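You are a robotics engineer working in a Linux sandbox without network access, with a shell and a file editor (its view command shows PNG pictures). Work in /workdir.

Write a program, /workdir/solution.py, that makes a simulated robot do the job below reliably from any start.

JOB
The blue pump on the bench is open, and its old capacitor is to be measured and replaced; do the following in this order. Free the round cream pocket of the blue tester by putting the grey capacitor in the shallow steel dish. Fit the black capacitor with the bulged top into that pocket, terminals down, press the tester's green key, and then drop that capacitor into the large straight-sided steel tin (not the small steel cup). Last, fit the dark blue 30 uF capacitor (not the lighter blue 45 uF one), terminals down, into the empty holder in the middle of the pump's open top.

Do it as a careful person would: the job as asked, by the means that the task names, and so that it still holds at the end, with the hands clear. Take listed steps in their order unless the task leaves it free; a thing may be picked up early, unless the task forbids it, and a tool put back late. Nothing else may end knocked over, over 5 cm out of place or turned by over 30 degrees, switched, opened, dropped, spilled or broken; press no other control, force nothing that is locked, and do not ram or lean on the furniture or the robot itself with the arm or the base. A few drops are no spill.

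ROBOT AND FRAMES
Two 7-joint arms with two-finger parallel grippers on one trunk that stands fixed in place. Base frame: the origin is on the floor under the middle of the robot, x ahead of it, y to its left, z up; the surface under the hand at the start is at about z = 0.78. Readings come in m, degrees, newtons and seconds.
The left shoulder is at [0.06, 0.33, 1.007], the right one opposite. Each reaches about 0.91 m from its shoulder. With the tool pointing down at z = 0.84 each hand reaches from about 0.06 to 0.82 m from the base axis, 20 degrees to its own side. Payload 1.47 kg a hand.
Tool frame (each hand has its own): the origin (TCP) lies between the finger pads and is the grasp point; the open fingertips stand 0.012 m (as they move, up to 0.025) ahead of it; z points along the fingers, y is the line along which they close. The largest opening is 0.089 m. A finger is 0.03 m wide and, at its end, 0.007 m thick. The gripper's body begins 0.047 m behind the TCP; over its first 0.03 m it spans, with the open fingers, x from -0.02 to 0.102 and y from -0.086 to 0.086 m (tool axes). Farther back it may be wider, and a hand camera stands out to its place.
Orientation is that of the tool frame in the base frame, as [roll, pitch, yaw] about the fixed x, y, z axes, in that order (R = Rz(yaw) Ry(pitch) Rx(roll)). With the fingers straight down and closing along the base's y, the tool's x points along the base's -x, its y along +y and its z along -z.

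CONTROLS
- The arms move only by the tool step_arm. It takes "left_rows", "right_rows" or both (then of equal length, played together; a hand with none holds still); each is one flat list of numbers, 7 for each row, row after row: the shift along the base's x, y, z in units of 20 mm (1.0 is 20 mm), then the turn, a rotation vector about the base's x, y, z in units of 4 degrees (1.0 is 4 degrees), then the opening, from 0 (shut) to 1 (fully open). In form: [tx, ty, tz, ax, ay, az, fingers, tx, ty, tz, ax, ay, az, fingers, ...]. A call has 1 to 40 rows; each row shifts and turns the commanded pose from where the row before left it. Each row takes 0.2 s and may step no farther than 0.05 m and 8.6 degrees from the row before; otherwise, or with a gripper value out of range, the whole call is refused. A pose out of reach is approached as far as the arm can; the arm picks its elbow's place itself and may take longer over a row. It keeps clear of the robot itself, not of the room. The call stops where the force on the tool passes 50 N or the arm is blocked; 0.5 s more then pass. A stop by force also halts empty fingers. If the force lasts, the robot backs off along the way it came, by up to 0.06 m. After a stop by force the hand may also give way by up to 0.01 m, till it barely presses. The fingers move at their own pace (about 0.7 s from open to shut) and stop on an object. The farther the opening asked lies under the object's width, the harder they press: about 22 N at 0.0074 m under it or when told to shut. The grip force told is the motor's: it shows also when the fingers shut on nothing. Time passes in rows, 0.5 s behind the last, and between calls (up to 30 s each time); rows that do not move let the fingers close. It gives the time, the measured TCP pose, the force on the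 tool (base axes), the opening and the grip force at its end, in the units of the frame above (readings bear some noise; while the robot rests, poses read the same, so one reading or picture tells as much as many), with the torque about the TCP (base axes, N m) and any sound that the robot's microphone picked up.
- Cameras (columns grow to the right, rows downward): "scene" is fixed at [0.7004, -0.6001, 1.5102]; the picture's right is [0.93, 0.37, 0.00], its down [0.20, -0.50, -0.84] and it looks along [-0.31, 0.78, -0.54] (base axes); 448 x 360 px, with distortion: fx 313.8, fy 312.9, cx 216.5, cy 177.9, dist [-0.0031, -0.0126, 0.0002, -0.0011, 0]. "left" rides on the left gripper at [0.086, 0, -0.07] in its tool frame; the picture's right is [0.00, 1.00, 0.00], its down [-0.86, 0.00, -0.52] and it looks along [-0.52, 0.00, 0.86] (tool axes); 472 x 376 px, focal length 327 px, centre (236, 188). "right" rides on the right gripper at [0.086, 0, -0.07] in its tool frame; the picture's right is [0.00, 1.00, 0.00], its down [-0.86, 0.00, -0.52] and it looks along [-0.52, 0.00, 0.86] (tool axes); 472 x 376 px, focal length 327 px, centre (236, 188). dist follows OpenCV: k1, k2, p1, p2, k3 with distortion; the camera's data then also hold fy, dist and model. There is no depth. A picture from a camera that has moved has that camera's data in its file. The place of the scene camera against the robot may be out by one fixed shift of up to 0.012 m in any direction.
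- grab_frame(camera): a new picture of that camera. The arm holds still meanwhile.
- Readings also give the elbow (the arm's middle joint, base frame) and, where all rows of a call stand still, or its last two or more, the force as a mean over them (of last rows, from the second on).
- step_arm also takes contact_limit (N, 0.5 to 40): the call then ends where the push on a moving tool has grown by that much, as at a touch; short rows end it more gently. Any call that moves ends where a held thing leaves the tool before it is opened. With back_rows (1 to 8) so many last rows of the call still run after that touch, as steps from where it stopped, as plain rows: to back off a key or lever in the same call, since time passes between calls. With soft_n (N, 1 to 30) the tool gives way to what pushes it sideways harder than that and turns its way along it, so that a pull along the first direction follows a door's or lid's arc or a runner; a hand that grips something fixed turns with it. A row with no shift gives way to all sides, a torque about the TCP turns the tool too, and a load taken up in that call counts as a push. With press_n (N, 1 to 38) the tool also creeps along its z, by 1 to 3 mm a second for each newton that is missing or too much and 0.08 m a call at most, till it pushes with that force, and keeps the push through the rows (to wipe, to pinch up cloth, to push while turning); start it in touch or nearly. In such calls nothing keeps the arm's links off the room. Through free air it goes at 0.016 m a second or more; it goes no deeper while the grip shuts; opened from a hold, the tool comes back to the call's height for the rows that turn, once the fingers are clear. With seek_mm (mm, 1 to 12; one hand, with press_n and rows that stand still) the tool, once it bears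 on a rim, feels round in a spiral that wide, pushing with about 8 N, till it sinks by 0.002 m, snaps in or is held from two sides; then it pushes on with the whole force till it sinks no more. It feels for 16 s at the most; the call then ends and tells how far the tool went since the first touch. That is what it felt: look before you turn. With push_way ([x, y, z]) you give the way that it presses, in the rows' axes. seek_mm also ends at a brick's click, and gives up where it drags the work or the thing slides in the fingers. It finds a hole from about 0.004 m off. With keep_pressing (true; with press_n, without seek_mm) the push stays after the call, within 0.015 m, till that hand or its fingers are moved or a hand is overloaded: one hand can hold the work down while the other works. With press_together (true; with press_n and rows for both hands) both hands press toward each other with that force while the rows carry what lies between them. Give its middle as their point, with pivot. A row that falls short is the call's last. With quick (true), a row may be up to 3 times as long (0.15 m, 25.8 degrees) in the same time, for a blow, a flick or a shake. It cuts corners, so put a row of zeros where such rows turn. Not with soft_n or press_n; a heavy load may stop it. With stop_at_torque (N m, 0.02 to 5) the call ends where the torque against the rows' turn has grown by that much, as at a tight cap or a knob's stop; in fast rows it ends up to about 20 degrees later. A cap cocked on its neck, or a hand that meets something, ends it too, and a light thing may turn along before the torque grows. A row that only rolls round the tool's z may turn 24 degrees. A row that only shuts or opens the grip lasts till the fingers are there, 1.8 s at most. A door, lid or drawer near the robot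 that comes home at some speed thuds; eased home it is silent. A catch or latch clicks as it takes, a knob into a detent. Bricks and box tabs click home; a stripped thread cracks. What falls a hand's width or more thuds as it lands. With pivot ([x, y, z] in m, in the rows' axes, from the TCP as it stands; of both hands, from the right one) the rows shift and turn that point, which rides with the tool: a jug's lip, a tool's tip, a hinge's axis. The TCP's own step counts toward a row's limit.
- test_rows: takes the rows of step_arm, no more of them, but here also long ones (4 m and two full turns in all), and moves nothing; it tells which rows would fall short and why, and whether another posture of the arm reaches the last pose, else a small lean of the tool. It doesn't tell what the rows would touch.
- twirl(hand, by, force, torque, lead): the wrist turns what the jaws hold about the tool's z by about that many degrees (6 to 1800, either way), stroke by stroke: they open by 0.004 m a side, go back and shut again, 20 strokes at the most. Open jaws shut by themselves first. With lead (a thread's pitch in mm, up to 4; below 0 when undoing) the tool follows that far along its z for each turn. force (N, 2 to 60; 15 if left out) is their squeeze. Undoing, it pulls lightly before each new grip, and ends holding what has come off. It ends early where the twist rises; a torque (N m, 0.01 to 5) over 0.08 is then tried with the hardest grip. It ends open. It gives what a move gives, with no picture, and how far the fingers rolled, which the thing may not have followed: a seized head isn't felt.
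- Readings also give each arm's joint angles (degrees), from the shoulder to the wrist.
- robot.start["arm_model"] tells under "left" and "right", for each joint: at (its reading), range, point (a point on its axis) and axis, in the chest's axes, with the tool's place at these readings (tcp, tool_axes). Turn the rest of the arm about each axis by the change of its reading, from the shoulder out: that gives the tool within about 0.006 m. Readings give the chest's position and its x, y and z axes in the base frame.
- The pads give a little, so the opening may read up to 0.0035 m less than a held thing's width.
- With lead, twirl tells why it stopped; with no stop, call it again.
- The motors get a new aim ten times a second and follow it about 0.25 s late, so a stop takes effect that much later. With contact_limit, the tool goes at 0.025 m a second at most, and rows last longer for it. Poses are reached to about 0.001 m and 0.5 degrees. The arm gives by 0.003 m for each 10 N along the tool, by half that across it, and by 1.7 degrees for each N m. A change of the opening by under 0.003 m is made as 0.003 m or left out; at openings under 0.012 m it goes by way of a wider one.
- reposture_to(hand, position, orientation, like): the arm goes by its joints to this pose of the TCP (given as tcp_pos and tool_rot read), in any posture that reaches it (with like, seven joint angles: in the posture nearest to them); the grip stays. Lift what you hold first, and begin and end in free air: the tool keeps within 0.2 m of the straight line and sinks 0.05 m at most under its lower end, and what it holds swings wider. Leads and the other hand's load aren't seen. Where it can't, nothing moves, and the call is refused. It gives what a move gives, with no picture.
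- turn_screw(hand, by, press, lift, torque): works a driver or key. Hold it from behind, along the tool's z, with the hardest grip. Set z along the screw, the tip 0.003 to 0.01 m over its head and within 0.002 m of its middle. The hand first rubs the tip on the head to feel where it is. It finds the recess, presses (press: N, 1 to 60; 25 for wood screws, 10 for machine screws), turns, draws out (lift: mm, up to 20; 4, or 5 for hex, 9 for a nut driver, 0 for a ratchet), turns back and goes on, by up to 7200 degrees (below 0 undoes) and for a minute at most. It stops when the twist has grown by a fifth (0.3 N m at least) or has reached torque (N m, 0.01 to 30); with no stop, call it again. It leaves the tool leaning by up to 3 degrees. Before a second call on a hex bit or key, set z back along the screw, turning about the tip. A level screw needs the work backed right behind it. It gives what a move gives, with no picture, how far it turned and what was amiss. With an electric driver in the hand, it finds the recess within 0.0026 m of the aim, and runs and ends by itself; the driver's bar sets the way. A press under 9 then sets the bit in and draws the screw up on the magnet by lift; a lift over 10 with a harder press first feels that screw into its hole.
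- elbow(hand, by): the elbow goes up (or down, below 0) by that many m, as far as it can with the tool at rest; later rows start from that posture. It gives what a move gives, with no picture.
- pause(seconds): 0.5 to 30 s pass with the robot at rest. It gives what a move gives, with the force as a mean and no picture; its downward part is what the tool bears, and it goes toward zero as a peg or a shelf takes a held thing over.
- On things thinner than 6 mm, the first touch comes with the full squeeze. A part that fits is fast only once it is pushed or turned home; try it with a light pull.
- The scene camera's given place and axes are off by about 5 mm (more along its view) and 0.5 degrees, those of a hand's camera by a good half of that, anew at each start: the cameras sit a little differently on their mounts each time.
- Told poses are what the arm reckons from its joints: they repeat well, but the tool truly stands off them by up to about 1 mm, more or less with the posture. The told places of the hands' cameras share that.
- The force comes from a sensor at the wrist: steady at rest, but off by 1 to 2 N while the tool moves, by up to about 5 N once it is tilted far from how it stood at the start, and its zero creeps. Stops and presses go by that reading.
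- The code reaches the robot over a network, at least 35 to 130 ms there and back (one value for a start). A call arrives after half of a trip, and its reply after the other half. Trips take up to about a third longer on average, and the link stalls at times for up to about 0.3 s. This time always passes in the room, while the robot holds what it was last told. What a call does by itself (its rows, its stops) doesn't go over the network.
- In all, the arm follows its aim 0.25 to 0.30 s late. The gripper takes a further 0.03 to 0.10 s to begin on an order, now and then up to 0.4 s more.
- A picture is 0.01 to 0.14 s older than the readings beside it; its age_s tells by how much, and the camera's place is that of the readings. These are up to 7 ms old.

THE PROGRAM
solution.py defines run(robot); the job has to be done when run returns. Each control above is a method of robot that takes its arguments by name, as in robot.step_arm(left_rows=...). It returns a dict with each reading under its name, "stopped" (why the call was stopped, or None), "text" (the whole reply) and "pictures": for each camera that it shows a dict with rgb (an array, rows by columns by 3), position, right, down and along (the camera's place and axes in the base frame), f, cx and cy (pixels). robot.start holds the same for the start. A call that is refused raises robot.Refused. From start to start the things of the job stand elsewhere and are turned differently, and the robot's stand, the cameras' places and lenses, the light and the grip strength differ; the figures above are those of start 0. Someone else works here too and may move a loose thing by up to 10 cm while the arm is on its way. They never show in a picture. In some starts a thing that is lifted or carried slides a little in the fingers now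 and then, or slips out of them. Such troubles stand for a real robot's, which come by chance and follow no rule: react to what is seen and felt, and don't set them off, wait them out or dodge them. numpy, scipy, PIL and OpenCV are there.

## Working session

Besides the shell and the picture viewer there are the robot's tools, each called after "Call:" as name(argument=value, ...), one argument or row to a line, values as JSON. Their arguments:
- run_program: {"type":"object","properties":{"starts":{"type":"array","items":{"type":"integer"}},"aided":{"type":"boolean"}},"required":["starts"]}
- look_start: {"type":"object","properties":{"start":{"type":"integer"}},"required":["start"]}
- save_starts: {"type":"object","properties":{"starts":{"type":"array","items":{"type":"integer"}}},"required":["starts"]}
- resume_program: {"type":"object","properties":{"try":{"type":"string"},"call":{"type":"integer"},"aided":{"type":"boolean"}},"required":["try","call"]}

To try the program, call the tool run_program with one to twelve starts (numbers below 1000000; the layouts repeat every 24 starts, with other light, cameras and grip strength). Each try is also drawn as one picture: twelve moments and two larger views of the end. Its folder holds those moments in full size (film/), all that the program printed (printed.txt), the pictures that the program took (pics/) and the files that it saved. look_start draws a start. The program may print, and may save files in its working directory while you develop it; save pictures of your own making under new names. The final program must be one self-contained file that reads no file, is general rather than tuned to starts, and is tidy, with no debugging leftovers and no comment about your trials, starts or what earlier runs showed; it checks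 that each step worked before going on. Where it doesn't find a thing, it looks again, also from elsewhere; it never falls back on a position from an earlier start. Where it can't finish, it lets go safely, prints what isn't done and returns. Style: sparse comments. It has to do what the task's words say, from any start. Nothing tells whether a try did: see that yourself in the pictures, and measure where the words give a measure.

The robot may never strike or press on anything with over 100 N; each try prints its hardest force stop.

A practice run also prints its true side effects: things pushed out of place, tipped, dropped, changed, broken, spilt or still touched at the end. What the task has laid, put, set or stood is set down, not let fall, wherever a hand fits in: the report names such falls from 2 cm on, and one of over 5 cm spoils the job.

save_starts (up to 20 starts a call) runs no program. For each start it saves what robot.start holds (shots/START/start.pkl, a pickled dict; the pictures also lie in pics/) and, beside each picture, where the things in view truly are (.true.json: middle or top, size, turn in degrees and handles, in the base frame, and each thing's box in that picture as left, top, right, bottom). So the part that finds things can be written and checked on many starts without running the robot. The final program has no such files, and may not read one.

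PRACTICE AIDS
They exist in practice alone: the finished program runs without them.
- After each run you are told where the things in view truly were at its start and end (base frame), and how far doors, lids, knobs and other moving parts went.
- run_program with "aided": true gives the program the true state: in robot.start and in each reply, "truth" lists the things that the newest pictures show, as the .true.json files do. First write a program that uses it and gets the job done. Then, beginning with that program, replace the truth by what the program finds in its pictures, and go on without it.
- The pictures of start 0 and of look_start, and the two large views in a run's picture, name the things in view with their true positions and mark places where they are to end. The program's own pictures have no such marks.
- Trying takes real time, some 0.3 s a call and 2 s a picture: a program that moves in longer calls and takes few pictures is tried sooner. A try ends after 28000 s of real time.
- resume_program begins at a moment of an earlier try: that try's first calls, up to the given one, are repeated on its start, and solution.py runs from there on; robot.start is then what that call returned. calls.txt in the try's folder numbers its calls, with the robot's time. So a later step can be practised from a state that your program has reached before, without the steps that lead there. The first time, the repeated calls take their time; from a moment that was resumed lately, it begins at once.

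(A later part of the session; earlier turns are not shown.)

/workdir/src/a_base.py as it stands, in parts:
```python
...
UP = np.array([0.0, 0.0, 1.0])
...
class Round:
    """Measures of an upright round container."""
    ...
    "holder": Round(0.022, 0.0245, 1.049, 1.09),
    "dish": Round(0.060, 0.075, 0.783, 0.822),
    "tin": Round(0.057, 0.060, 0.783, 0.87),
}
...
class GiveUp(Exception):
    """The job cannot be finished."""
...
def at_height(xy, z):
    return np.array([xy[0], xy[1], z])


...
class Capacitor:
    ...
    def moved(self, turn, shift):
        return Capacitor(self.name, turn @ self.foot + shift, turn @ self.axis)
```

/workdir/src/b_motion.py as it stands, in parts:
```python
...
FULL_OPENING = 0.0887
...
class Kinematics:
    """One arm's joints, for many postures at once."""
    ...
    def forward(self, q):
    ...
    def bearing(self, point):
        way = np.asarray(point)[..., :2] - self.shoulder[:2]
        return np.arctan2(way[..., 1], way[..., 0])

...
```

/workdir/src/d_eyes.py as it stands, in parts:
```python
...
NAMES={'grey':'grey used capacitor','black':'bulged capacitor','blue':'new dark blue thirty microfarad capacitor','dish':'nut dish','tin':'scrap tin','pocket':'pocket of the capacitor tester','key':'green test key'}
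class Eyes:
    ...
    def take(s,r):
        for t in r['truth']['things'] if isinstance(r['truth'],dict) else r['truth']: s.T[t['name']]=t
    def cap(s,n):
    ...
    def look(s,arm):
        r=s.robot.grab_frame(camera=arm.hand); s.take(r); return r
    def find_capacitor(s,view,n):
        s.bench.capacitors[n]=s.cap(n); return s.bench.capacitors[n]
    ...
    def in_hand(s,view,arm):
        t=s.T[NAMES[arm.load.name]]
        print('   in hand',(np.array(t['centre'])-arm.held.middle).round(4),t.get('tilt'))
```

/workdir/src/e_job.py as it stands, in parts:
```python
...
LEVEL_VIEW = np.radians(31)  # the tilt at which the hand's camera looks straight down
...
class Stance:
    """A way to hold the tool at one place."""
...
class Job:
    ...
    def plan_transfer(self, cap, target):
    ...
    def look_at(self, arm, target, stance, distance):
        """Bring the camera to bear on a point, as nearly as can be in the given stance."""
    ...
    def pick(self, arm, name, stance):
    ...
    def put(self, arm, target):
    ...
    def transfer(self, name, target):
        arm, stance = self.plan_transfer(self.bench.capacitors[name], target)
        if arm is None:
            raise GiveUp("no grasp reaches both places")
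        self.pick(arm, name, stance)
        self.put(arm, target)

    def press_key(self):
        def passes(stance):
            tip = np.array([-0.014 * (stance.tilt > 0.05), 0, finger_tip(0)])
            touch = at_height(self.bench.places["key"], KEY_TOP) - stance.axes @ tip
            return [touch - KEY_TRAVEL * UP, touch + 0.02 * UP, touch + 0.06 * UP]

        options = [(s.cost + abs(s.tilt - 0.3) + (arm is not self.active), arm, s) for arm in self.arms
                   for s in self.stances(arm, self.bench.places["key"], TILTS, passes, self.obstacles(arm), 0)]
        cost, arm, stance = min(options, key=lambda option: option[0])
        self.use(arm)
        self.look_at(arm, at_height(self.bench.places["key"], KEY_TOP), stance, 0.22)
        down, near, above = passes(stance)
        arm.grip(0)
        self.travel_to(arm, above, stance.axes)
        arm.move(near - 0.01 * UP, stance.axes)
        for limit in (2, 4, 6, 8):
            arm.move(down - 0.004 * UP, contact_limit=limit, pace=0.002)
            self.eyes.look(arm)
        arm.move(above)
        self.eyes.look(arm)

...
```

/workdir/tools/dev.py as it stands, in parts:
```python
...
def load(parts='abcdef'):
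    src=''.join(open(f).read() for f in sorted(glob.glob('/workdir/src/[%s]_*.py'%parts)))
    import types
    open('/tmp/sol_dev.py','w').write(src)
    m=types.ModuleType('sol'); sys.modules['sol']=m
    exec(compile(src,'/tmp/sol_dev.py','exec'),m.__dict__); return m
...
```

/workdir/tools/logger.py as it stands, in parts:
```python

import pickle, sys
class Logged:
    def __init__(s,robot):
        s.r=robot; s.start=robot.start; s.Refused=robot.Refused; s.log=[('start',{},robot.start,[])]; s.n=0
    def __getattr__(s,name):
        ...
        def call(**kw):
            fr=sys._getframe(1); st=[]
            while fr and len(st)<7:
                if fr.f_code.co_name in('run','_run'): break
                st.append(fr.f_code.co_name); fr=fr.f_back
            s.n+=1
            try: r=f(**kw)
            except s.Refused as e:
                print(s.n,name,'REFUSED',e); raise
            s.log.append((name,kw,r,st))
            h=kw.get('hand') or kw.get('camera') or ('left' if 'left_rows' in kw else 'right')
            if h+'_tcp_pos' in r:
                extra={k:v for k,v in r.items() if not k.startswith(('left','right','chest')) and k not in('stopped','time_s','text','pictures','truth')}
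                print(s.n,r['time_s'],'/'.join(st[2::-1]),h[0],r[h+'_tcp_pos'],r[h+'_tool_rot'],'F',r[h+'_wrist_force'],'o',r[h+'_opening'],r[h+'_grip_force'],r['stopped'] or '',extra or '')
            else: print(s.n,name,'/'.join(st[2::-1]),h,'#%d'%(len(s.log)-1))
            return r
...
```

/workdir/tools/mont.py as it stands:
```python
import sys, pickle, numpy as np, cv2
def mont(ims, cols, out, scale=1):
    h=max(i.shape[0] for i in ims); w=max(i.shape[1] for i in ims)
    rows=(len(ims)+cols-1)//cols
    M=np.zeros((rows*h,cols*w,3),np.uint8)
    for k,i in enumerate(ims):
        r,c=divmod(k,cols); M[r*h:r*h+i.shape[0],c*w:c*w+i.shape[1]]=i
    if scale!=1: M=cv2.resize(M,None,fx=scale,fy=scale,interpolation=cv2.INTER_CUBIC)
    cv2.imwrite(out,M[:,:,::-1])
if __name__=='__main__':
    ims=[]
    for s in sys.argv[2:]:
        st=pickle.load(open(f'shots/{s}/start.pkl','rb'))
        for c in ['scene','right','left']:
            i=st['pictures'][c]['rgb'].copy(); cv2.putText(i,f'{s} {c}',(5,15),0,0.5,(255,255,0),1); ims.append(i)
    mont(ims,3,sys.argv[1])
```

```bash
cd /workdir; sed -i 's/stopped in row.*asked; the commanded.*/CONTACT/' runs/004_start0/printed.txt; sed -n '1,100p' runs/004_start0/printed.txt | cut -c1-190 | grep -v grab_frame
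```

```text
1 2.2 rest/travel/swing r [0.3762, -0.3372, 1.2771] [170.6, -3.6, 65.2] F [-0.5, 0.1, -0.3] o 0.0887 0.1  
2 4.4 rest/travel/swing r [0.2263, -0.5292, 1.2997] [-179.8, -19.8, -50.2] F [0.0, 0.0, 0.0] o 0.0887 0.0  
3 6.7 travel_to/travel/swing l [0.3814, 0.2002, 1.2697] [-165.4, -5.4, -99.9] F [-0.1, 0.1, 0.1] o 0.0887 0.1  
4 9.0 travel_to/travel/swing l [0.4191, 0.2159, 1.2758] [-179.9, -30.8, -17.5] F [-0.4, -0.3, 0.3] o 0.0887 0.0  
6 11.1 rest/travel/swing l [0.2265, 0.529, 1.2999] [179.8, -19.8, 50.1] F [-0.2, 0.1, 0.3] o 0.0887 0.0  
7 13.2 travel_to/travel/swing r [0.505, -0.3131, 1.3242] [180.0, -25.4, 1.9] F [0.1, 0.1, -0.3] o 0.0887 0.0  
8 15.8 travel_to/travel/swing r [0.4327, 0.1748, 1.276] [179.9, -30.9, 53.7] F [0.4, 0.5, -0.2] o 0.0887 0.0  
10 20.1 travel_to/travel/swing r [0.6436, 0.0616, 1.0466] [179.8, -20.2, 33.7] F [0.0, 0.4, -0.2] o 0.0887 0.0  
12 22.0 travel_to/travel/swing r [0.6501, 0.0644, 0.9542] [179.9, -20.0, 33.7] F [0.0, 0.7, -0.4] o 0.0887 0.1  
14 23.1 transfer/pick/move r [0.6496, 0.066, 0.9254] [179.9, -20.1, 33.7] F [0.0, 0.5, 0.1] o 0.0661 0.2  
15 25.7 transfer/pick/move r [0.65, 0.0651, 0.8737] [179.9, -20.0, 34.2] F [0.4, 0.6, -0.1] o 0.0661 0.1  
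17 27.1 transfer/pick/grip r [0.6501, 0.0648, 0.874] [-179.6, -20.1, 34.0] F [-0.5, 0.3, -0.1] o 0.04 21.9  
   in hand [-0.     -0.001   0.0005] 0
19 28.6 transfer/pick/move r [0.6504, 0.0643, 0.9091] [-179.6, -20.1, 34.0] F [0.0, 0.3, -1.5] o 0.04 21.8  
20 30.0 transfer/pick/move r [0.6502, 0.0644, 0.9755] [-179.6, -20.1, 34.0] F [-0.3, 0.4, -1.3] o 0.04 21.9  
21 31.8 travel_to/travel/swing r [0.5123, -0.0384, 1.0318] [179.8, -20.1, 33.0] F [-0.1, 0.4, -1.5] o 0.04 22.5  
22 33.4 travel_to/travel/swing r [0.3591, -0.1457, 0.9732] [-179.9, -20.0, 31.8] F [0.0, 0.5, -1.5] o 0.04 22.1  
   in hand [-0.0001 -0.0003  0.0003] 0
24 34.7 transfer/put/move r [0.393, -0.1235, 0.9738] [-180.0, -20.0, 31.9] F [0.0, 0.3, -1.5] o 0.04 22.0  
   in hand [ 0.     -0.0005  0.0007] 0
26 36.1 transfer/put/move r [0.3927, -0.124, 0.9077] [180.0, -20.1, 31.4] F [-0.3, 0.1, -1.0] o 0.04 21.7  
27 36.9 transfer/put/move r [0.3926, -0.1247, 0.9019] [180.0, -20.0, 31.9] F [-0.1, 0.6, -1.5] o 0.04 22.1  
   in hand [ 0.0004 -0.0003  0.0006] 0
29 39.4 transfer/put/move r [0.3942, -0.1231, 0.8676] [-180.0, -20.2, 31.9] F [0.1, -0.1, 0.4] o 0.04 21.8 CONTACT
31 40.6 transfer/put/grip r [0.3932, -0.1235, 0.8675] [179.9, -20.2, 31.9] F [0.3, 0.3, -0.3] o 0.0661 0.1  
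32 42.4 transfer/put/move r [0.3933, -0.1239, 0.9734] [-179.9, -19.9, 31.9] F [0.0, 0.7, -0.5] o 0.0661 0.1  
34 46.0 travel_to/travel/swing r [0.476, 0.1046, 1.0294] [-180.0, -20.0, 76.6] F [-0.2, 0.3, -0.1] o 0.0661 0.0  
35 47.2 pick/look_at/grip r [0.4761, 0.1045, 1.0298] [179.9, -20.1, 76.6] F [0.0, 0.5, -0.1] o 0.0887 0.0  
37 48.4 travel_to/travel/swing r [0.477, 0.1112, 0.953] [180.0, -20.0, 76.6] F [0.1, 0.3, -0.7] o 0.0887 0.1  
39 49.6 transfer/pick/move r [0.4766, 0.1106, 0.905] [180.0, -20.0, 76.6] F [0.0, 0.7, 0.0] o 0.0661 0.1  
40 52.2 transfer/pick/move r [0.4772, 0.1102, 0.8534] [180.0, -20.0, 76.6] F [-0.1, 0.7, -0.1] o 0.0661 0.0  
42 54.2 transfer/pick/grip r [0.4768, 0.1112, 0.8537] [180.0, -20.0, 76.6] F [0.1, 0.6, 0.0] o 0.0409 21.9  
   in hand [0.0002 0.0008 0.0003] 0
44 55.7 transfer/pick/move r [0.4773, 0.1109, 0.8899] [179.9, -20.1, 76.6] F [0.0, 0.4, -1.1] o 0.0409 22.1  
45 57.3 transfer/pick/move r [0.4771, 0.1111, 0.9732] [-180.0, -20.0, 76.6] F [-0.2, 0.5, -1.5] o 0.0409 21.8  
46 59.2 travel_to/travel/swing r [0.5808, 0.058, 0.9997] [179.7, -20.2, 36.8] F [0.0, 0.5, -1.3] o 0.0409 21.7  
47 60.1 travel_to/travel/swing r [0.6143, 0.0424, 0.9749] [-179.9, -20.0, 34.1] F [-0.1, 0.6, -1.5] o 0.0409 21.5  
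   in hand [ 0.0007 -0.0004 -0.0009] 0
49 61.4 transfer/put/move r [0.6508, 0.0642, 0.9747] [179.7, -20.3, 33.5] F [-0.3, 0.5, -1.4] o 0.0409 21.3  
   in hand [ 0.001  -0.0002  0.0003] 0
51 62.6 transfer/put/move r [0.6502, 0.0651, 0.9185] [-179.7, -19.8, 33.8] F [0.0, 0.5, -0.6] o 0.0409 21.9  
52 63.6 transfer/put/move r [0.6497, 0.0646, 0.9102] [179.7, -20.0, 34.0] F [0.0, 0.5, -1.5] o 0.0409 21.3  
   in hand [ 0.0012  0.0005 -0.0002] 0
54 65.8 transfer/put/move r [0.65, 0.0655, 0.8747] [-179.8, -20.2, 33.8] F [-0.8, 0.4, 2.7] o 0.0409 21.6  
56 67.0 transfer/put/grip r [0.6496, 0.0651, 0.8715] [-179.7, -19.7, 33.8] F [-0.3, 0.3, -0.4] o 0.0661 0.1  
57 68.8 transfer/put/move r [0.6498, 0.0648, 0.9737] [-179.7, -19.7, 33.8] F [-0.1, 0.6, -0.9] o 0.0661 0.0  
59 71.3 travel_to/travel/swing r [0.6374, -0.0368, 0.9629] [-179.7, -19.9, 26.7] F [-0.2, 0.5, 0.0] o 0.0661 0.1  
60 72.7 press_key/look_at/grip r [0.6372, -0.0363, 0.9626] [-179.9, -19.9, 26.7] F [-0.3, 0.8, -0.3] o 0.0887 0.1  
62 74.4 work/press_key/grip r [0.6372, -0.0364, 0.9627] [-179.9, -19.9, 26.7] F [-0.3, 0.8, -0.3] o 0.0 17.6  
63 75.3 travel_to/travel/swing r [0.6545, -0.0283, 0.9301] [-179.9, -19.9, 26.7] F [0.8, 0.3, -0.1] o 0.0 18.1  
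64 76.5 work/press_key/move r [0.6535, -0.0272, 0.8785] [-179.9, -20.2, 27.3] F [-0.3, 0.8, -0.3] o 0.0 18.2  
65 78.5 work/press_key/move r [0.6548, -0.0278, 0.8704] [-179.9, -20.2, 27.3] F [-0.4, 0.6, 0.9] o 0.0 15.8 CONTACT
67 79.8 work/press_key/move r [0.6547, -0.0278, 0.8704] [-179.9, -20.2, 27.3] F [-0.4, 0.6, 0.8] o 0.0 15.7 CONTACT
69 81.3 work/press_key/move r [0.6547, -0.0278, 0.8704] [-179.9, -20.2, 27.3] F [-0.2, 0.7, 0.8] o 0.0 16.0 CONTACT
71 83.0 work/press_key/move r [0.6546, -0.0278, 0.8704] [-179.9, -20.2, 27.3] F [0.0, 0.8, 0.9] o 0.0 16.0 CONTACT
73 84.3 work/press_key/move r [0.6537, -0.0279, 0.9291] [-179.9, -20.2, 27.2] F [-0.3, 0.7, -0.3] o 0.0 18.5  
75 87.5 travel_to/travel/swing r [0.6445, 0.0617, 1.0496] [-179.8, -19.8, 33.7] F [-0.3, 0.5, -0.6] o 0.0 18.2  
76 89.3 pick/look_at/grip r [0.6442, 0.0619, 1.0504] [-179.8, -19.9, 33.7] F [-0.1, 0.7, -0.3] o 0.0887 0.1  
78 90.5 travel_to/travel/swing r [0.6517, 0.0655, 0.9542] [-179.8, -19.9, 33.7] F [-0.3, 0.5, -0.2] o 0.0887 0.1  
80 91.5 transfer/pick/move r [0.6502, 0.0668, 0.9248] [179.7, -19.8, 33.9] F [0.1, 0.7, 0.1] o 0.0661 0.2  
81 94.1 transfer/pick/move r [0.6517, 0.0659, 0.8747] [-179.9, -20.4, 33.8] F [-0.4, 0.5, -0.4] o 0.0661 0.0  
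83 95.5 transfer/pick/grip r [0.6515, 0.066, 0.8747] [-179.9, -20.4, 33.8] F [-0.2, 0.5, -0.1] o 0.0409 21.4  
   in hand [-0.0006 -0.0012  0.0003] 0
85 97.0 transfer/pick/move r [0.6515, 0.0657, 0.9104] [-179.8, -20.4, 33.8] F [-0.1, 0.7, -1.3] o 0.0409 22.1  
86 98.4 transfer/pick/move r [0.6508, 0.0655, 0.9734] [-179.8, -20.4, 33.8] F [-0.1, 0.5, -1.3] o 0.0409 21.8  
87 100.6 travel_to/travel/swing r [0.5562, 0.1227, 1.0689] [-179.9, -20.2, 42.3] F [-0.4, 0.4, -1.3] o 0.0409 21.9  
88 103.0 travel_to/travel/swing r [0.2689, 0.296, 0.9746] [179.9, -19.9, 103.9] F [0.2, 0.5, -1.0] o 0.0409 21.7  
   in hand [ 0.     -0.001   0.0004] 1
90 104.3 transfer/put/move r [0.2575, 0.3454, 0.9742] [180.0, -20.2, 103.7] F [-0.3, 0.4, -1.1] o 0.0409 22.0  
```

```bash
cd /workdir; cat > solution.py <<'E'
def run(robot):
    print(list(robot.start))
    def s(r): print(r['time_s'],r['right_tcp_pos'],r['right_tool_rot'],r['right_wrist_force'],r['right_opening'],r['stopped'],[k for k in r if not k.startswith(('left','right','chest','time','text','pict','stopped'))])
    s(robot.step_arm(right_rows=[0,0,-.4,0,0,0,0]))
    for i in range(10):
        r=robot.step_arm(right_rows=[0,0,-.1,0,0,0,0]+[0,0,0,0,0,0,0]*2); s(r)
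        if r['right_wrist_force'][2]>35: break
    robot.grab_frame(camera='right')
    robot.grab_frame(camera='scene')
    s(robot.step_arm(right_rows=[0,0,1,0,0,0,0]*4))
    robot.grab_frame(camera='right')
    robot.grab_frame(camera='scene')
E
```

```text
(no output)
```

Call:
resume_program(
  try="runs/004_start0",
  call=64,
)

```text
start 0: the program ran to its end; ended at 91 s after 16 calls; force stops 0; side effects: none; picture: runs/005_start0/film.png
truly, at the start (base frame, m): grey used capacitor middle [0.65, 0.065, 0.843], turned -90.0 degrees; nut dish middle [0.393, -0.124, 0.801], turned -157.0 degrees; bulged capacitor middle [0.477, 0.111, 0.825], turned -15.0 degrees; pocket of the capacitor tester top [0.65, 0.065, 0.801], turned -90.0 degrees; green test key middle [0.65, -0.03, 0.836], slid to -0.0 (shut 0.0, open 0.004); scrap tin middle [0.257, 0.345, 0.825], turned 114.0 degrees; new dark blue thirty microfarad capacitor middle [0.464, 0.181, 0.822], turned 154.0 degrees; blue pump cord middle [0.596, 0.241, 0.923]; blue submersible pump middle [0.548, 0.351, 0.947], turned -90.0 degrees
truly, at the end (base frame, m): grey used capacitor middle [0.394, -0.124, 0.836], turned -92.0 degrees; nut dish middle [0.393, -0.124, 0.801], turned -157.0 degrees; bulged capacitor middle [0.651, 0.066, 0.846], turned -58.0 degrees; pocket of the capacitor tester top [0.65, 0.065, 0.801], turned -90.0 degrees; green test key middle [0.65, -0.03, 0.836], slid to -0.0 (shut 0.0, open 0.004); scrap tin middle [0.257, 0.345, 0.825], turned 114.0 degrees; new dark blue thirty microfarad capacitor middle [0.464, 0.181, 0.822], turned 154.0 degrees; oil jug middle [0.798, 0.05, 0.838], turned -90.0 degrees; oil pot middle [0.8, -0.1, 0.82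], turned -90.0 degrees; orange breaker lever middle [0.846, -0.16, 0.982], turned to -32.0 degrees (shut -32.0, open 32.0); blue pump plug middle [0.844, 0.15, 0.95], turned -90.0 degrees; blue pump cord middle [0.596, 0.241, 0.923]; blue submersible pump middle [0.548, 0.351, 0.947], turned -90.0 degrees
truly, parts that move: green test key slides from 0 (shut) to 4 (open) mm: -0 at the start, -0 to 2.6 on the way, -0 at the end; orange breaker lever turns from -32 (shut) to 32 (open) degrees: -32 at the start, -32 to -32 on the way, -32 at the end; blue pump impeller turns from 0 (shut) to 360 (open) degrees: 0 at the start, 0 to 0 on the way, 0 at the end
['stopped', 'text', 'time_s', 'left_tcp_pos', 'left_tool_rot', 'left_wrist_force', 'left_torque', 'left_opening', 'left_grip_force', 'left_joint angles', 'left_elbow', 'right_tcp_pos', 'right_tool_rot', 'right_wrist_force', 'right_torque', 'right_opening', 'right_grip_force', 'right_joint angles', 'right_elbow', "right joints allow a turn about the tool's z of", 'chest position', 'chest axes', 'pictures', 'arm_model']
77.3 [0.6538, -0.0274, 0.8712] [-179.9, -20.2, 27.3] [-0.2, 0.7, -0.1] 0.0 None []
78.5 [0.6541, -0.0273, 0.8704] [-179.9, -20.3, 27.3] [0.4, 0.7, 2.2] 0.0 None []
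79.7 [0.6541, -0.0273, 0.8703] [-179.9, -20.3, 27.3] [-1.1, 0.0, 4.9] 0.0 None []
80.9 [0.6541, -0.0273, 0.8702] [-179.9, -20.3, 27.3] [-2.6, -0.8, 7.5] 0.0 None []
82.1 [0.6541, -0.0273, 0.87] [-179.9, -20.3, 27.3] [-3.8, -1.6, 9.8] 0.0 None []
83.3 [0.6541, -0.0273, 0.8696] [-179.9, -20.4, 27.3] [-5.0, -2.1, 11.9] 0.0 None []
84.5 [0.654, -0.0273, 0.8691] [-179.9, -20.4, 27.3] [-6.0, -2.7, 13.7] 0.0 None []
85.7 [0.6539, -0.0275, 0.8687] [-179.9, -20.4, 27.3] [-7.1, -3.2, 15.8] 0.0 None []
86.9 [0.6539, -0.0275, 0.8683] [-180.0, -20.4, 27.3] [-8.1, -3.8, 17.5] 0.0 None []
88.1 [0.654, -0.0275, 0.8678] [-180.0, -20.4, 27.3] [-9.2, -4.3, 19.4] 0.0 None []
89.3 [0.654, -0.0275, 0.8674] [-180.0, -20.4, 27.3] [-10.1, -4.7, 21.2] 0.0 None ['heard']
90.8 [0.6541, -0.0271, 0.9304] [-179.9, -20.2, 27.2] [-0.2, 0.7, -0.3] 0.0 None []
```

```bash
cd /workdir; ls runs/005_start0/pics; grep -ri heard runs/005_start0/calls.txt; python3 - <<'E'
import sys,pickle,cv2,glob; sys.path.insert(0,'tools')
from mont import mont
L=pickle.load(open('runs/004_start0/log.pkl','rb'))
idx=[11,13,16,18,23,25,30,33,36,38,41,43,48,50,53,55,58,89,91,116]
ims=[]
for k in idx:
    (c,p),=L[k][2]['pictures'].items(); i=p['rgb'].copy(); cv2.putText(i,f'{k} {c}',(5,15),0,0.5,(255,255,0),1); ims.append(i)
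mont(ims,4,'v/e.png')
E
```

```text
092_right.json
092_right.png
093_scene.json
093_scene.png
095_right.json
095_right.png
096_scene.json
096_scene.png
```

View /workdir/v/e.png

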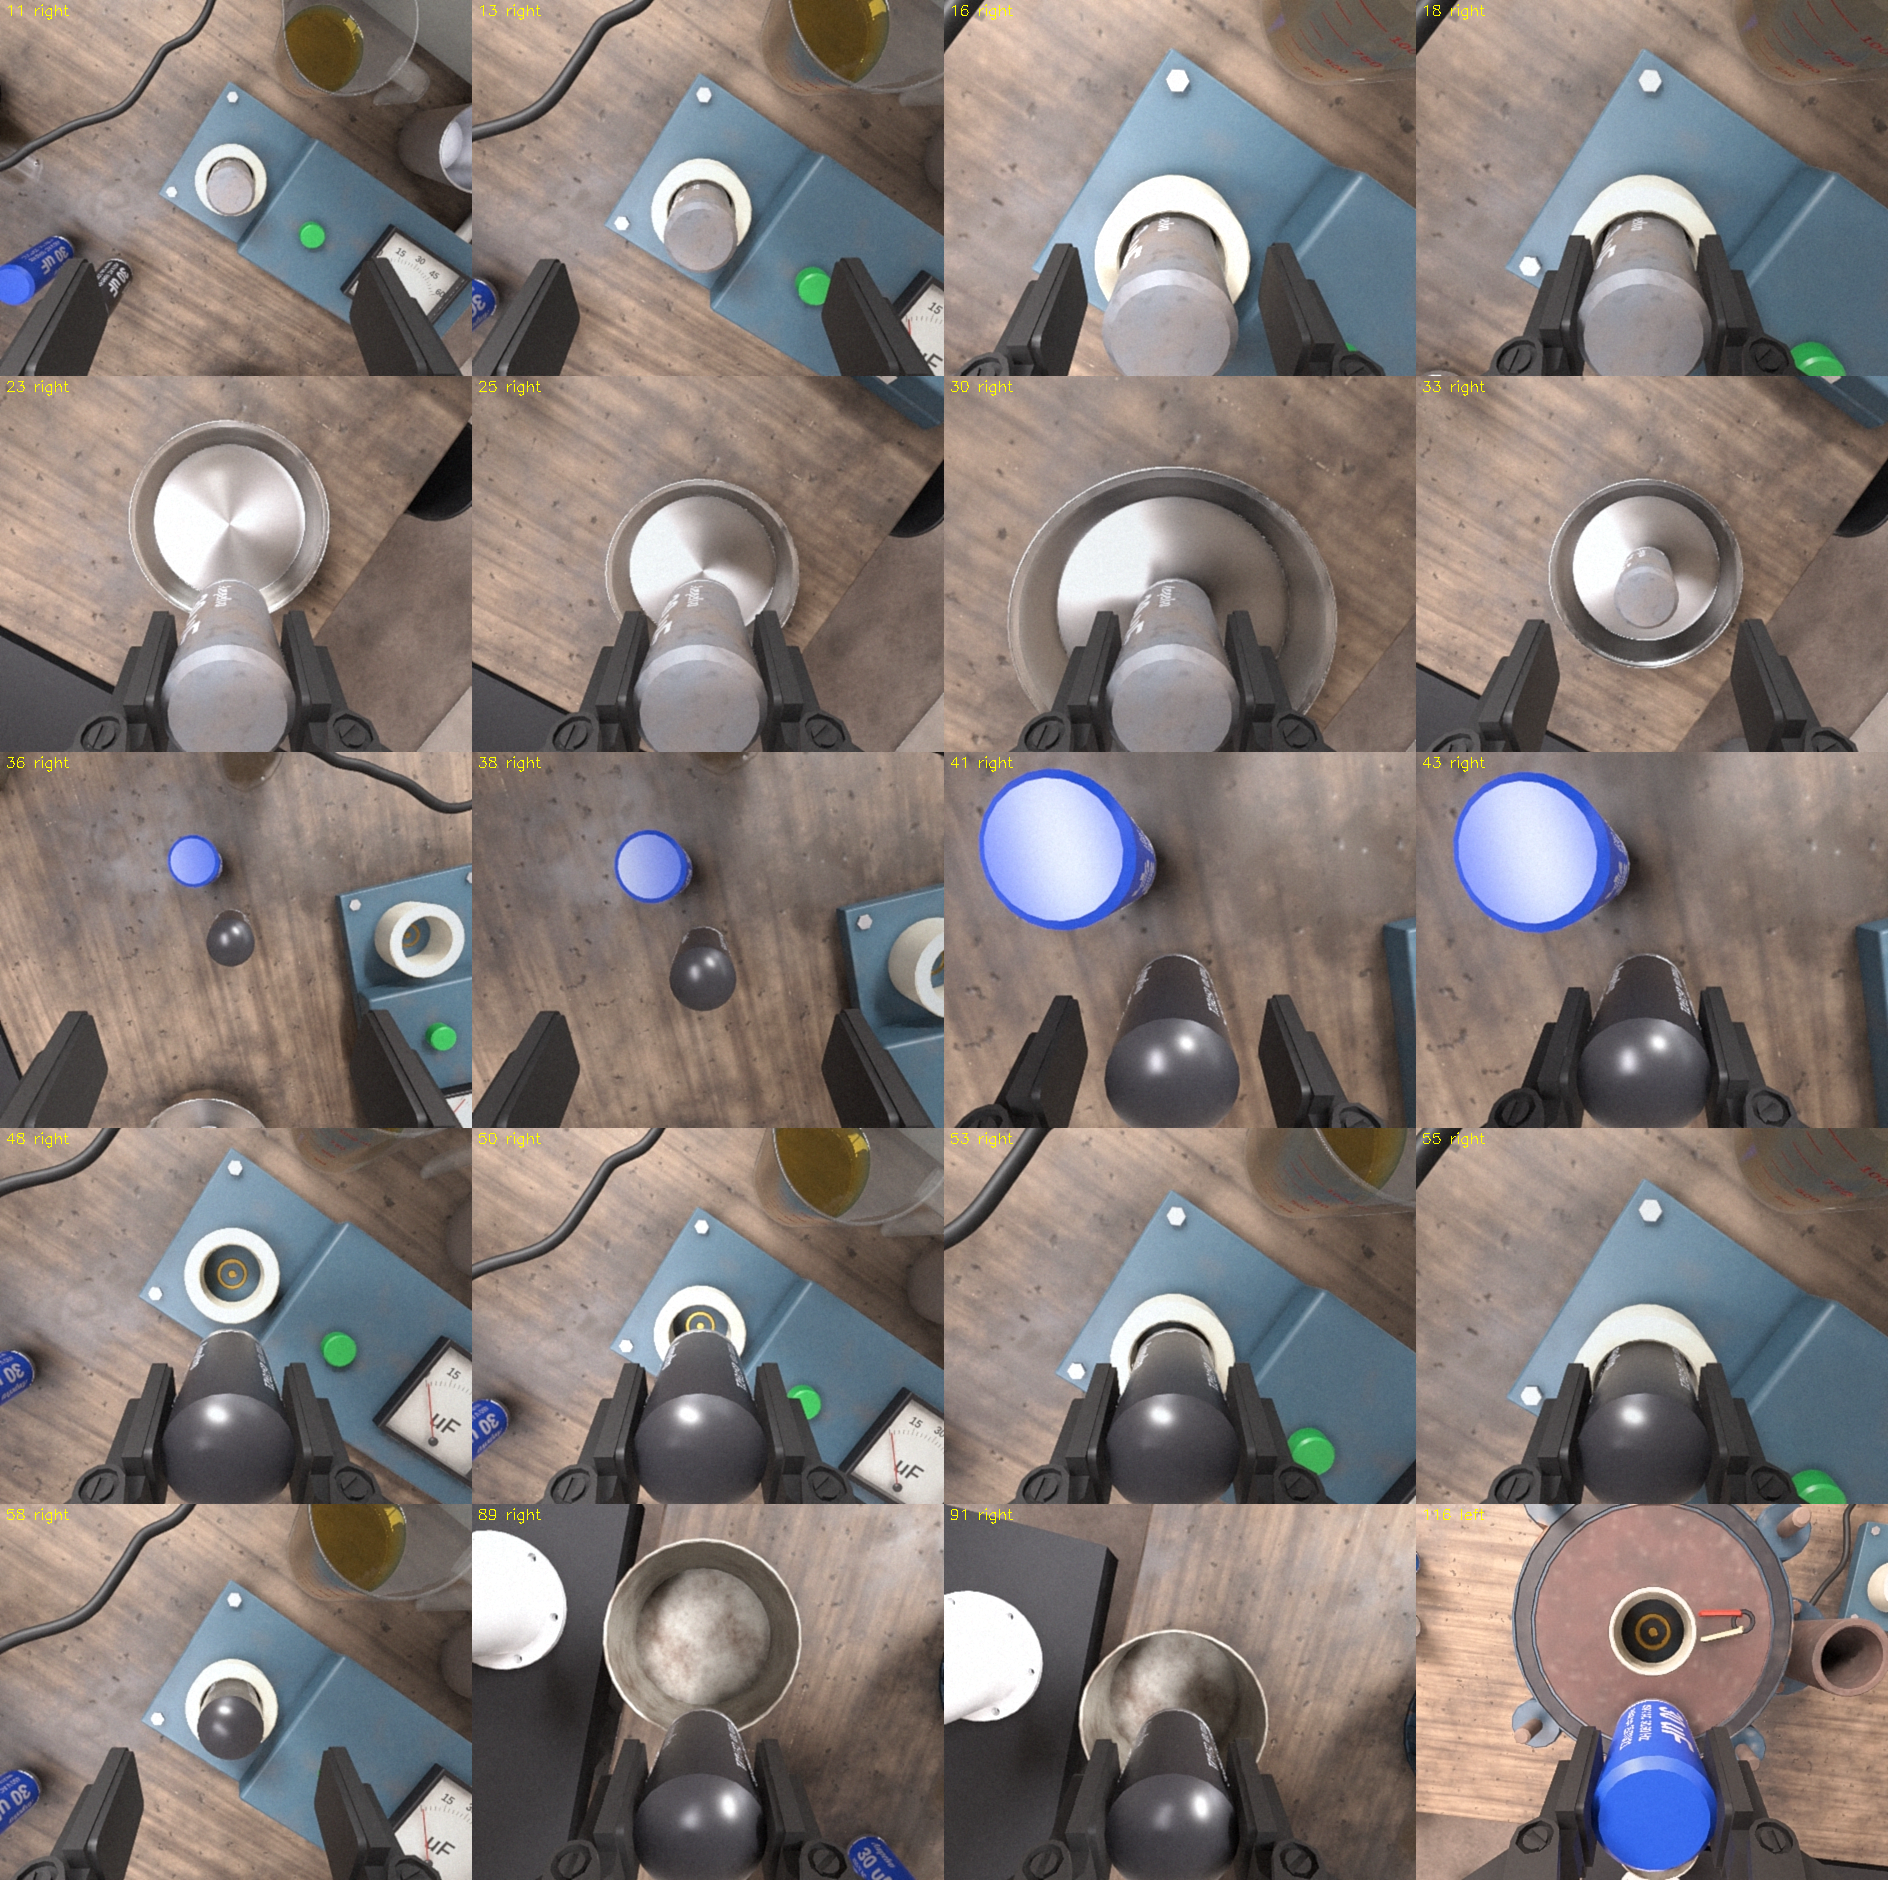

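```bash
cd /workdir; python3 - <<'E'
import sys,pickle; sys.path.insert(0,'tools')
from dev import *
from scipy.spatial.transform import Rotation as Rot
for run in ('004_start0','004_start4'):
  L=pickle.load(open(f'runs/{run}/log.pkl','rb'))
  cmd={}; last={}
  for i,(n,kw,r,st) in enumerate(L[:60]):
    if n=='reposture_to':
        h=kw['hand']; cmd[h]=[np.array(kw['position']),Rot.from_euler('xyz',kw['orientation'],degrees=True)]; d=None
    elif n=='step_arm':
        h='left' if 'left_rows' in kw else 'right'; rows=np.array(kw[h+'_rows']).reshape(-1,7); d=rows[:,:3].sum(0)*20
        cmd[h]=[cmd[h][0]+rows[:,:3].sum(0)*.02,Rot.from_rotvec(rows[:,3:6].sum(0)*4,degrees=True)*cmd[h][1]]
    elif n=='grab_frame':
        h=kw['camera']; p=r['pictures'][h]; P,R=last[h]
        if i%3==0: print('      cam',((p['position']-P)@R.as_matrix()*1000).round(1), (np.array([p['right'],p['along']])@R.as_matrix()).round(4).ravel())
        continue
    else: continue
    P=np.array(r[h+'_tcp_pos']); R=Rot.from_euler('xyz',r[h+'_tool_rot'],degrees=True); last[h]=P,R
    if r['stopped']: cmd[h][0][2]=P[2]
    if run[-1]=='0': print(i,n[:4],'' if d is None else d.round(1),'err',((P-cmd[h][0])*1000).round(1),(R*cmd[h][1].inv()).as_rotvec(degrees=True).round(1))
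E
```

```text
1 repo  err [-0.3 -0.3 -0.4] [ 0.2  0.  -0. ]
2 repo  err [-0.7  0.1 -0.3] [ 0.3 -0.  -0.1]
3 repo  err [-0.6 -0.3  0.5] [-0.2  0.2  0.1]
4 repo  err [-0.1  0.   0.1] [0.1 0.2 0.2]
6 repo  err [-0.6 -0.1 -0.1] [-0.3 -0.   0. ]
7 repo  err [0.1 0.5 0.3] [0.1 0.1 0.2]
8 repo  err [ 0.5 -1.2  0.3] [-0.1 -0.  -0. ]
      cam [ 86.   -0.6 -69.7] [ 0.0007  0.9999  0.002  -0.5164 -0.0014  0.8564]
10 repo  err [-1.   0.2  0.7] [-0.  -0.3 -0.2]
12 repo  err [ 0.1 -0.6  0.2] [-0.1 -0.1 -0.1]
14 step [ -0.1   0.6 -29.2] err [-0.3  0.4  0.6] [-0.1 -0.2 -0.3]
15 step [  0.4  -1.  -50.4] err [-0.3  0.5 -0.7] [-0.2 -0.2  0.1]
17 step [0. 0. 0.] err [-0.2  0.2 -0.4] [ 0.3 -0.1  0.1]
      cam [ 85.5  -0.6 -69.9] [ 0.0015  1.0001  0.0018 -0.5171 -0.0007  0.8559]
19 step [ 0.  0. 35.] err [ 0.1 -0.3 -0.3] [ 0.3 -0.1  0.1]
20 step [ 0.   0.  64.9] err [-0.1 -0.2  1.2] [ 0.3 -0.1  0.1]
21 repo  err [-0.5 -0.4  0.1] [-0.1 -0.1 -0.1]
22 repo  err [ 0.1 -0.7 -0.8] [0.1 0.  0.1]
24 step [33.9 21.7  0. ] err [ 0.1 -0.2 -0.2] [0.1 0.  0.2]
26 step [  0.   -0.5 -65.8] err [-0.2 -0.2 -0.5] [ 0.1 -0.  -0.1]
27 step [ 0.3  0.  -5.7] err [-0.6 -0.9 -0.6] [ 0.1 -0.   0.1]
29 step [  0.4   0.7 -48.9] err [0.6 0.  0. ] [ 0.2 -0.2  0.2]
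      cam [ 85.3  -1.  -69.6] [ 0.0016  1.      0.001  -0.5166 -0.0001  0.8562]
31 step [0. 0. 0.] err [-0.4 -0.4 -0.1] [ 0.2 -0.3  0.2]
32 step [ -0.2  -0.5 106.5] err [-0.1 -0.3 -0.7] [0.2 0.1 0.3]
      cam [ 85.   -0.7 -69.8] [ 0.0006  1.      0.0008 -0.5159 -0.0004  0.8566]
34 repo  err [ 0.5 -0.  -0.5] [0. 0. 0.]
35 step [0. 0. 0.] err [ 0.6 -0.1 -0.1] [ 0.1 -0.1 -0. ]
      cam [ 86.3  -1.2 -69.4] [ 0.0014  1.      0.0015 -0.5163 -0.0006  0.8564]
37 repo  err [ 0.   0.2 -1. ] [ 0. -0.  0.]
39 step [  0.   -0.2 -49. ] err [-0.4 -0.2 -0. ] [ 0. -0.  0.]
40 step [  0.4   0.4 -51. ] err [-0.2 -1.  -0.6] [ 0. -0.  0.]
42 step [0. 0. 0.] err [-0.6 -0.  -0.3] [ 0. -0.  0.]
44 step [ 0.  0. 35.] err [-0.1 -0.3  0.9] [ 0.1 -0.1 -0. ]
45 step [ 0.   0.  84.1] err [-0.3 -0.1  0.1] [ 0. -0.  0.]
46 repo  err [ 0.3 -0.8 -0.3] [-0.1 -0.3 -0.1]
47 repo  err [-0.6  0.9  0.9] [0.1 0.1 0.3]
      cam [ 85.3  -0.6 -68.8] [ 0.0002  1.     -0.0014 -0.5181  0.0012  0.8553]
49 step [35.7 22.6  0. ] err [0.2 0.1 0.7] [ 0.  -0.4 -0.1]
51 step [ -0.8   0.8 -56.7] err [0.4 0.2 1.2] [ 0.1 -0.   0. ]
52 step [-0.2 -0.1 -6.5] err [ 0.1 -0.2 -0.6] [-0.1 -0.2  0.1]
54 step [  0.3   0.4 -39.2] err [0.1 0.3 3.1] [ 0.2 -0.2  0.2]
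56 step [0. 0. 0.] err [-0.3 -0.1 -0.1] [-0.   0.2  0.2]
57 step [  0.4  -0.1 102.5] err [-0.5 -0.3 -0.4] [-0.   0.2  0.2]
59 repo  err [ 0.1 -0.3  0.3] [ 0.2  0.2 -0.2]
      cam [ 85.5   0.8 -69.9] [-0.0007  1.0001  0.0005 -0.5164 -0.0008  0.8563]
      cam [ 85.7   0.4 -69.8] [ 0.0008  1.      0.0021 -0.5176 -0.0014  0.8557]
      cam [ 85.8  -0.6 -70. ] [ 0.001   1.0001  0.0011 -0.5161 -0.0004  0.8566]
      cam [ 85.7   0.5 -70.2] [ 0.0009  1.      0.0012 -0.5174 -0.0007  0.8557]
      cam [ 85.6   0.7 -70.2] [ 0.0006  1.      0.002  -0.5172 -0.0014  0.8559]
      cam [ 85.9   0.4 -70. ] [ 0.0001  1.      0.0006 -0.518  -0.0003  0.8554]
```

```bash
cd /workdir; python3 - <<'E'
import sys,pickle; sys.path.insert(0,'tools')
from dev import *
from scipy.spatial.transform import Rotation as Rot
S=load('ab')
for run in ('004_start0','004_start4'):
  L=pickle.load(open(f'runs/{run}/log.pkl','rb'))
  K={h:S.Kinematics(L[0][2],h) for h in ('left','right')}
  cmd={}; last={}; rowsout=[]
  for i,(n,kw,r,st) in enumerate(L):
    if n=='reposture_to':
        h=kw['hand']; cmd[h]=[np.array(kw['position']),Rot.from_euler('xyz',kw['orientation'],degrees=True),True]
    elif n=='step_arm':
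        h='left' if 'left_rows' in kw else 'right'; rows=np.array(kw[h+'_rows']).reshape(-1,7)
        cmd[h]=[cmd[h][0]+rows[:,:3].sum(0)*.02,Rot.from_rotvec(rows[:,3:6].sum(0)*4,degrees=True)*cmd[h][1],cmd[h][2] and not r['stopped'] and abs(r[h+'_wrist_force'][2])<2]
    elif n=='grab_frame':
        h=kw['camera']; p=r['pictures'][h]
        if not cmd[h][2]: continue
        o=[]
        for P,R in (last[h][:2],cmd[h][:2],last[h][2:]):
            M=np.array([p['right'],p['down'],p['along']])@R.as_matrix()
            o+=list((p['position']-P)@R.as_matrix()*1000)+list(Rot.from_matrix(M.T@np.array([[0, 1, 0], [-0.8557, 0, -0.5175], [-0.5175, 0, 0.8557]])).as_rotvec(degrees=True))
        rowsout.append(o+[h=='left'])
        continue
    else: continue
    a,b,_,_=K[h].forward(np.radians([r[h+'_joint angles']]))
    last[h]=np.array(r[h+'_tcp_pos']),Rot.from_euler('xyz',r[h+'_tool_rot'],degrees=True),a[0],Rot.from_matrix(b[0])
  A=np.array(rowsout)
  for l in (0,1):
    B=A[A[:,-1]==l][:,:-1]; print(run,l,len(B)); print(B.mean(0).reshape(3,6).round(2)); print(B.std(0).reshape(3,6).round(2))
E
```

```text
004_start0 0 25
[[ 85.76  -0.77 -69.56   0.09   0.08  -0.08]
 [ 85.69  -0.75 -69.47   0.07   0.1   -0.09]
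 [ 85.88  -0.95 -69.34   0.09   0.07  -0.1 ]]
[[0.49 0.19 0.28 0.06 0.05 0.03]
 [0.74 0.58 0.58 0.13 0.13 0.14]
 [0.48 0.51 0.44 0.05 0.05 0.06]]
004_start0 1 8
[[ 85.91  -0.05 -70.46   0.12   0.    -0.06]
 [ 85.78   0.2  -70.67   0.2   -0.03  -0.09]
 [ 85.92  -0.46 -70.51   0.13   0.02  -0.08]]
[[0.14 0.13 0.16 0.04 0.04 0.02]
 [0.41 0.26 0.23 0.11 0.11 0.09]
 [0.15 0.31 0.22 0.03 0.04 0.04]]
004_start4 0 25
[[ 85.61   0.35 -70.01   0.05   0.04  -0.03]
 [ 85.71   0.29 -70.03   0.07   0.08  -0.07]
 [ 85.94   0.67 -70.1    0.03   0.04  -0.  ]]
[[0.26 0.52 0.29 0.06 0.04 0.03]
 [0.35 0.56 0.42 0.11 0.14 0.15]
 [0.46 0.75 0.39 0.05 0.05 0.05]]
004_start4 1 8
[[ 86.22   0.33 -69.84   0.05   0.02  -0.03]
 [ 86.25   0.24 -69.55   0.02  -0.1   -0.05]
 [ 86.56   0.16 -69.75   0.06   0.02  -0.05]]
[[0.49 0.22 0.53 0.02 0.07 0.05]
 [0.58 0.44 0.72 0.08 0.13 0.11]
 [0.39 0.39 0.52 0.04 0.07 0.08]]
```

```bash
cd /workdir; python3 - <<'E'
s=open('src/a_base.py').read()
s=s.replace('Round(0.060, 0.075, 0.783, 0.822)','Round(0.060, 0.075, 0.793, 0.822)').replace('Round(0.057, 0.060, 0.783, 0.87)','Round(0.057, 0.060, 0.784, 0.87)')
open('src/a_base.py','w').write(s)
s=open('src/e_job.py').read()
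a=s.index("        for limit in (2, 4, 6, 8):"); b=s.index("        arm.move(above)\n")
s=s[:a]+'''        free = arm.force
        arm.move(down - 0.004 * UP, contact_limit=3)
        top, clicked = arm.tcp[2], False
        for _ in range(20):
            push = arm.force - free
            arm.move(arm.aim + at_height(0.0004 * push, -0.003))
            clicked |= "click" in arm.heard
            if (arm.force - free)[2] > 40 or top - arm.tcp[2] > (0.0034 if clicked else 0.005):
                break
        self.eyes.look(arm)
'''+s[b:]
open('src/e_job.py','w').write(s)
E
cat > src/c_arm.py <<'E'

class Arm:
    """One arm of the robot: its latest readings, and the pose it was last told to take."""

    def __init__(self, robot, hand):
        self.robot, self.hand = robot, hand
        self.model = Kinematics(robot.start, hand)
        self.load = None  # the held capacitor, in the tool frame
        self.asked = 1.0
        self.note(robot.start)
        self.aim, self.aim_axes = self.tcp, self.axes

    def note(self, reply):
        self.tcp = np.array(reply[self.hand + "_tcp_pos"])
        self.axes = Rotation.from_euler("xyz", reply[self.hand + "_tool_rot"], degrees=True).as_matrix()
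        self.q = np.radians(reply[self.hand + "_joint angles"])
        self.force = np.array(reply[self.hand + "_wrist_force"])
        self.opening = reply[self.hand + "_opening"]
        self.stopped = reply["stopped"]
        self.heard = str(reply.get("heard", ""))

    def reached(self, reply, tcp, axes):
        self.note(reply)
        self.aim, self.aim_axes = (self.tcp, self.axes) if self.stopped else (tcp, axes)

    @property
    def held(self):
        return self.load.moved(self.axes, self.tcp)

    def swing(self, q):
        """Move by the joints."""
        (tcp,), (axes,), _, _ = self.model.forward(q[None])
        turn = Rotation.from_matrix(axes).as_euler("xyz", degrees=True)
        reply = self.robot.reposture_to(hand=self.hand, position=tcp.tolist(), orientation=turn.tolist(),
                                        like=np.degrees(q).tolist())
        self.reached(reply, tcp, axes)

    def move(self, tcp, axes=None, opening=None, pace=0.02, **options):
        """Move in a straight line, by at most pace metres a row."""
        if opening is not None:
            self.asked = min(opening / FULL_OPENING, 1.0)
        axes = self.aim_axes if axes is None else axes
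        shift = tcp - self.aim
        turn = Rotation.from_matrix(axes @ self.aim_axes.T).as_rotvec(degrees=True)
        count = int(min(max(np.linalg.norm(shift) / pace, np.linalg.norm(turn) / 5) + 1, 40))
        row = [float(v) for v in (*(shift / 0.02 / count), *(turn / 4 / count), self.asked)]
        self.reached(self.robot.step_arm(**{self.hand + "_rows": row * count}, **options), tcp, axes)

    def grip(self, opening):
        self.asked = min(opening / FULL_OPENING, 1.0)
        self.note(self.robot.step_arm(**{self.hand + "_rows": [0, 0, 0, 0, 0, 0, self.asked] * 2}))

E
python3 - <<'E'
s=open('/workdir/tools/logger.py').read()
s=s.replace("import pickle, sys\n","import pickle, sys\n_f=open('trace.txt','w')\ndef tr(*a): print(*a,file=_f,flush=True)\n")
s=s.replace("print(s.n,r['time_s']","tr(s.n,r['time_s']").replace("else: print(s.n,name,'/'","else: tr(s.n,name,'/'")
s=s.replace("r['stopped'] or '',extra or '')","('CONTACT' if 'as much as was asked' in str(r['stopped']) else r['stopped']) or '',{k:v for k,v in extra.items() if not k.startswith('stopped')} or '')")
s=s.replace("print(s.n,name,'REFUSED',e)","tr(s.n,name,'REFUSED',e); print(s.n,name,'REFUSED',e)")
open('/workdir/tools/logger.py','w').write(s)
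s=open('/workdir/src/d_eyes.py').read()
s=s.replace("""        print('   in hand',(np.array(t['centre'])-arm.held.middle).round(4),t.get('tilt'))""","""        d=np.array(t['centre'])-arm.held.middle
        tr('   in hand',d.round(4),t.get('tilt'))
        if np.linalg.norm(d)>.003 or t.get('tilt')>1: print(s.robot.n,'in hand',arm.load.name,(d@arm.axes).round(4),d.round(4),t.get('tilt'))""")
s=s.replace("""        for t in r['truth']['things'] if isinstance(r['truth'],dict) else r['truth']: s.T[t['name']]=t""","""        for t in r['truth']['things'] if isinstance(r['truth'],dict) else r['truth']: s.T[t['name']]=t""")
open('/workdir/src/d_eyes.py','w').write(s)
s=open('/workdir/src/e_job.py').read()
s=s.replace("""        arm, stance = self.plan_transfer(self.bench.capacitors[name], target)
        if arm is None:
            raise GiveUp("no grasp reaches both places")
        self.pick(arm, name, stance)
        self.put(arm, target)
""","""        for _ in range(3):
            arm, stance = self.plan_transfer(self.bench.capacitors[name], target)
            if arm is None:
                raise GiveUp("no grasp reaches both places")
            try:
                self.pick(arm, name, stance)
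                return self.put(arm, target)
            except Retry as why:
                print(self.robot.n, why)
                if arm.load: raise
                arm.grip(FULL_OPENING)
                self.eyes.look(arm)
                arm.move(at_height(arm.aim, max(arm.aim[2], 1.0)))
                self.eyes.look(arm)
                self.eyes.take(self.robot.grab_frame(camera="scene"))
                print(self.eyes.T[NAMES[name]])
                if self.eyes.T[NAMES[name]]["tilt"] > 10:
                    for d in (0.45, 0.26, 0.18):
                        c = np.array(self.eyes.T[NAMES[name]]["centre"])
                        self.look_at(arm, c, Stance(0, arm.model.bearing(c), LEVEL_VIEW), d)
                    return
                self.eyes.find_capacitor(None, name)
""")
open('/workdir/src/e_job.py','w').write(s)
E
cat src/[a-e]_*.py tools/logger.py > solution.py
```

```text
(no output)
```

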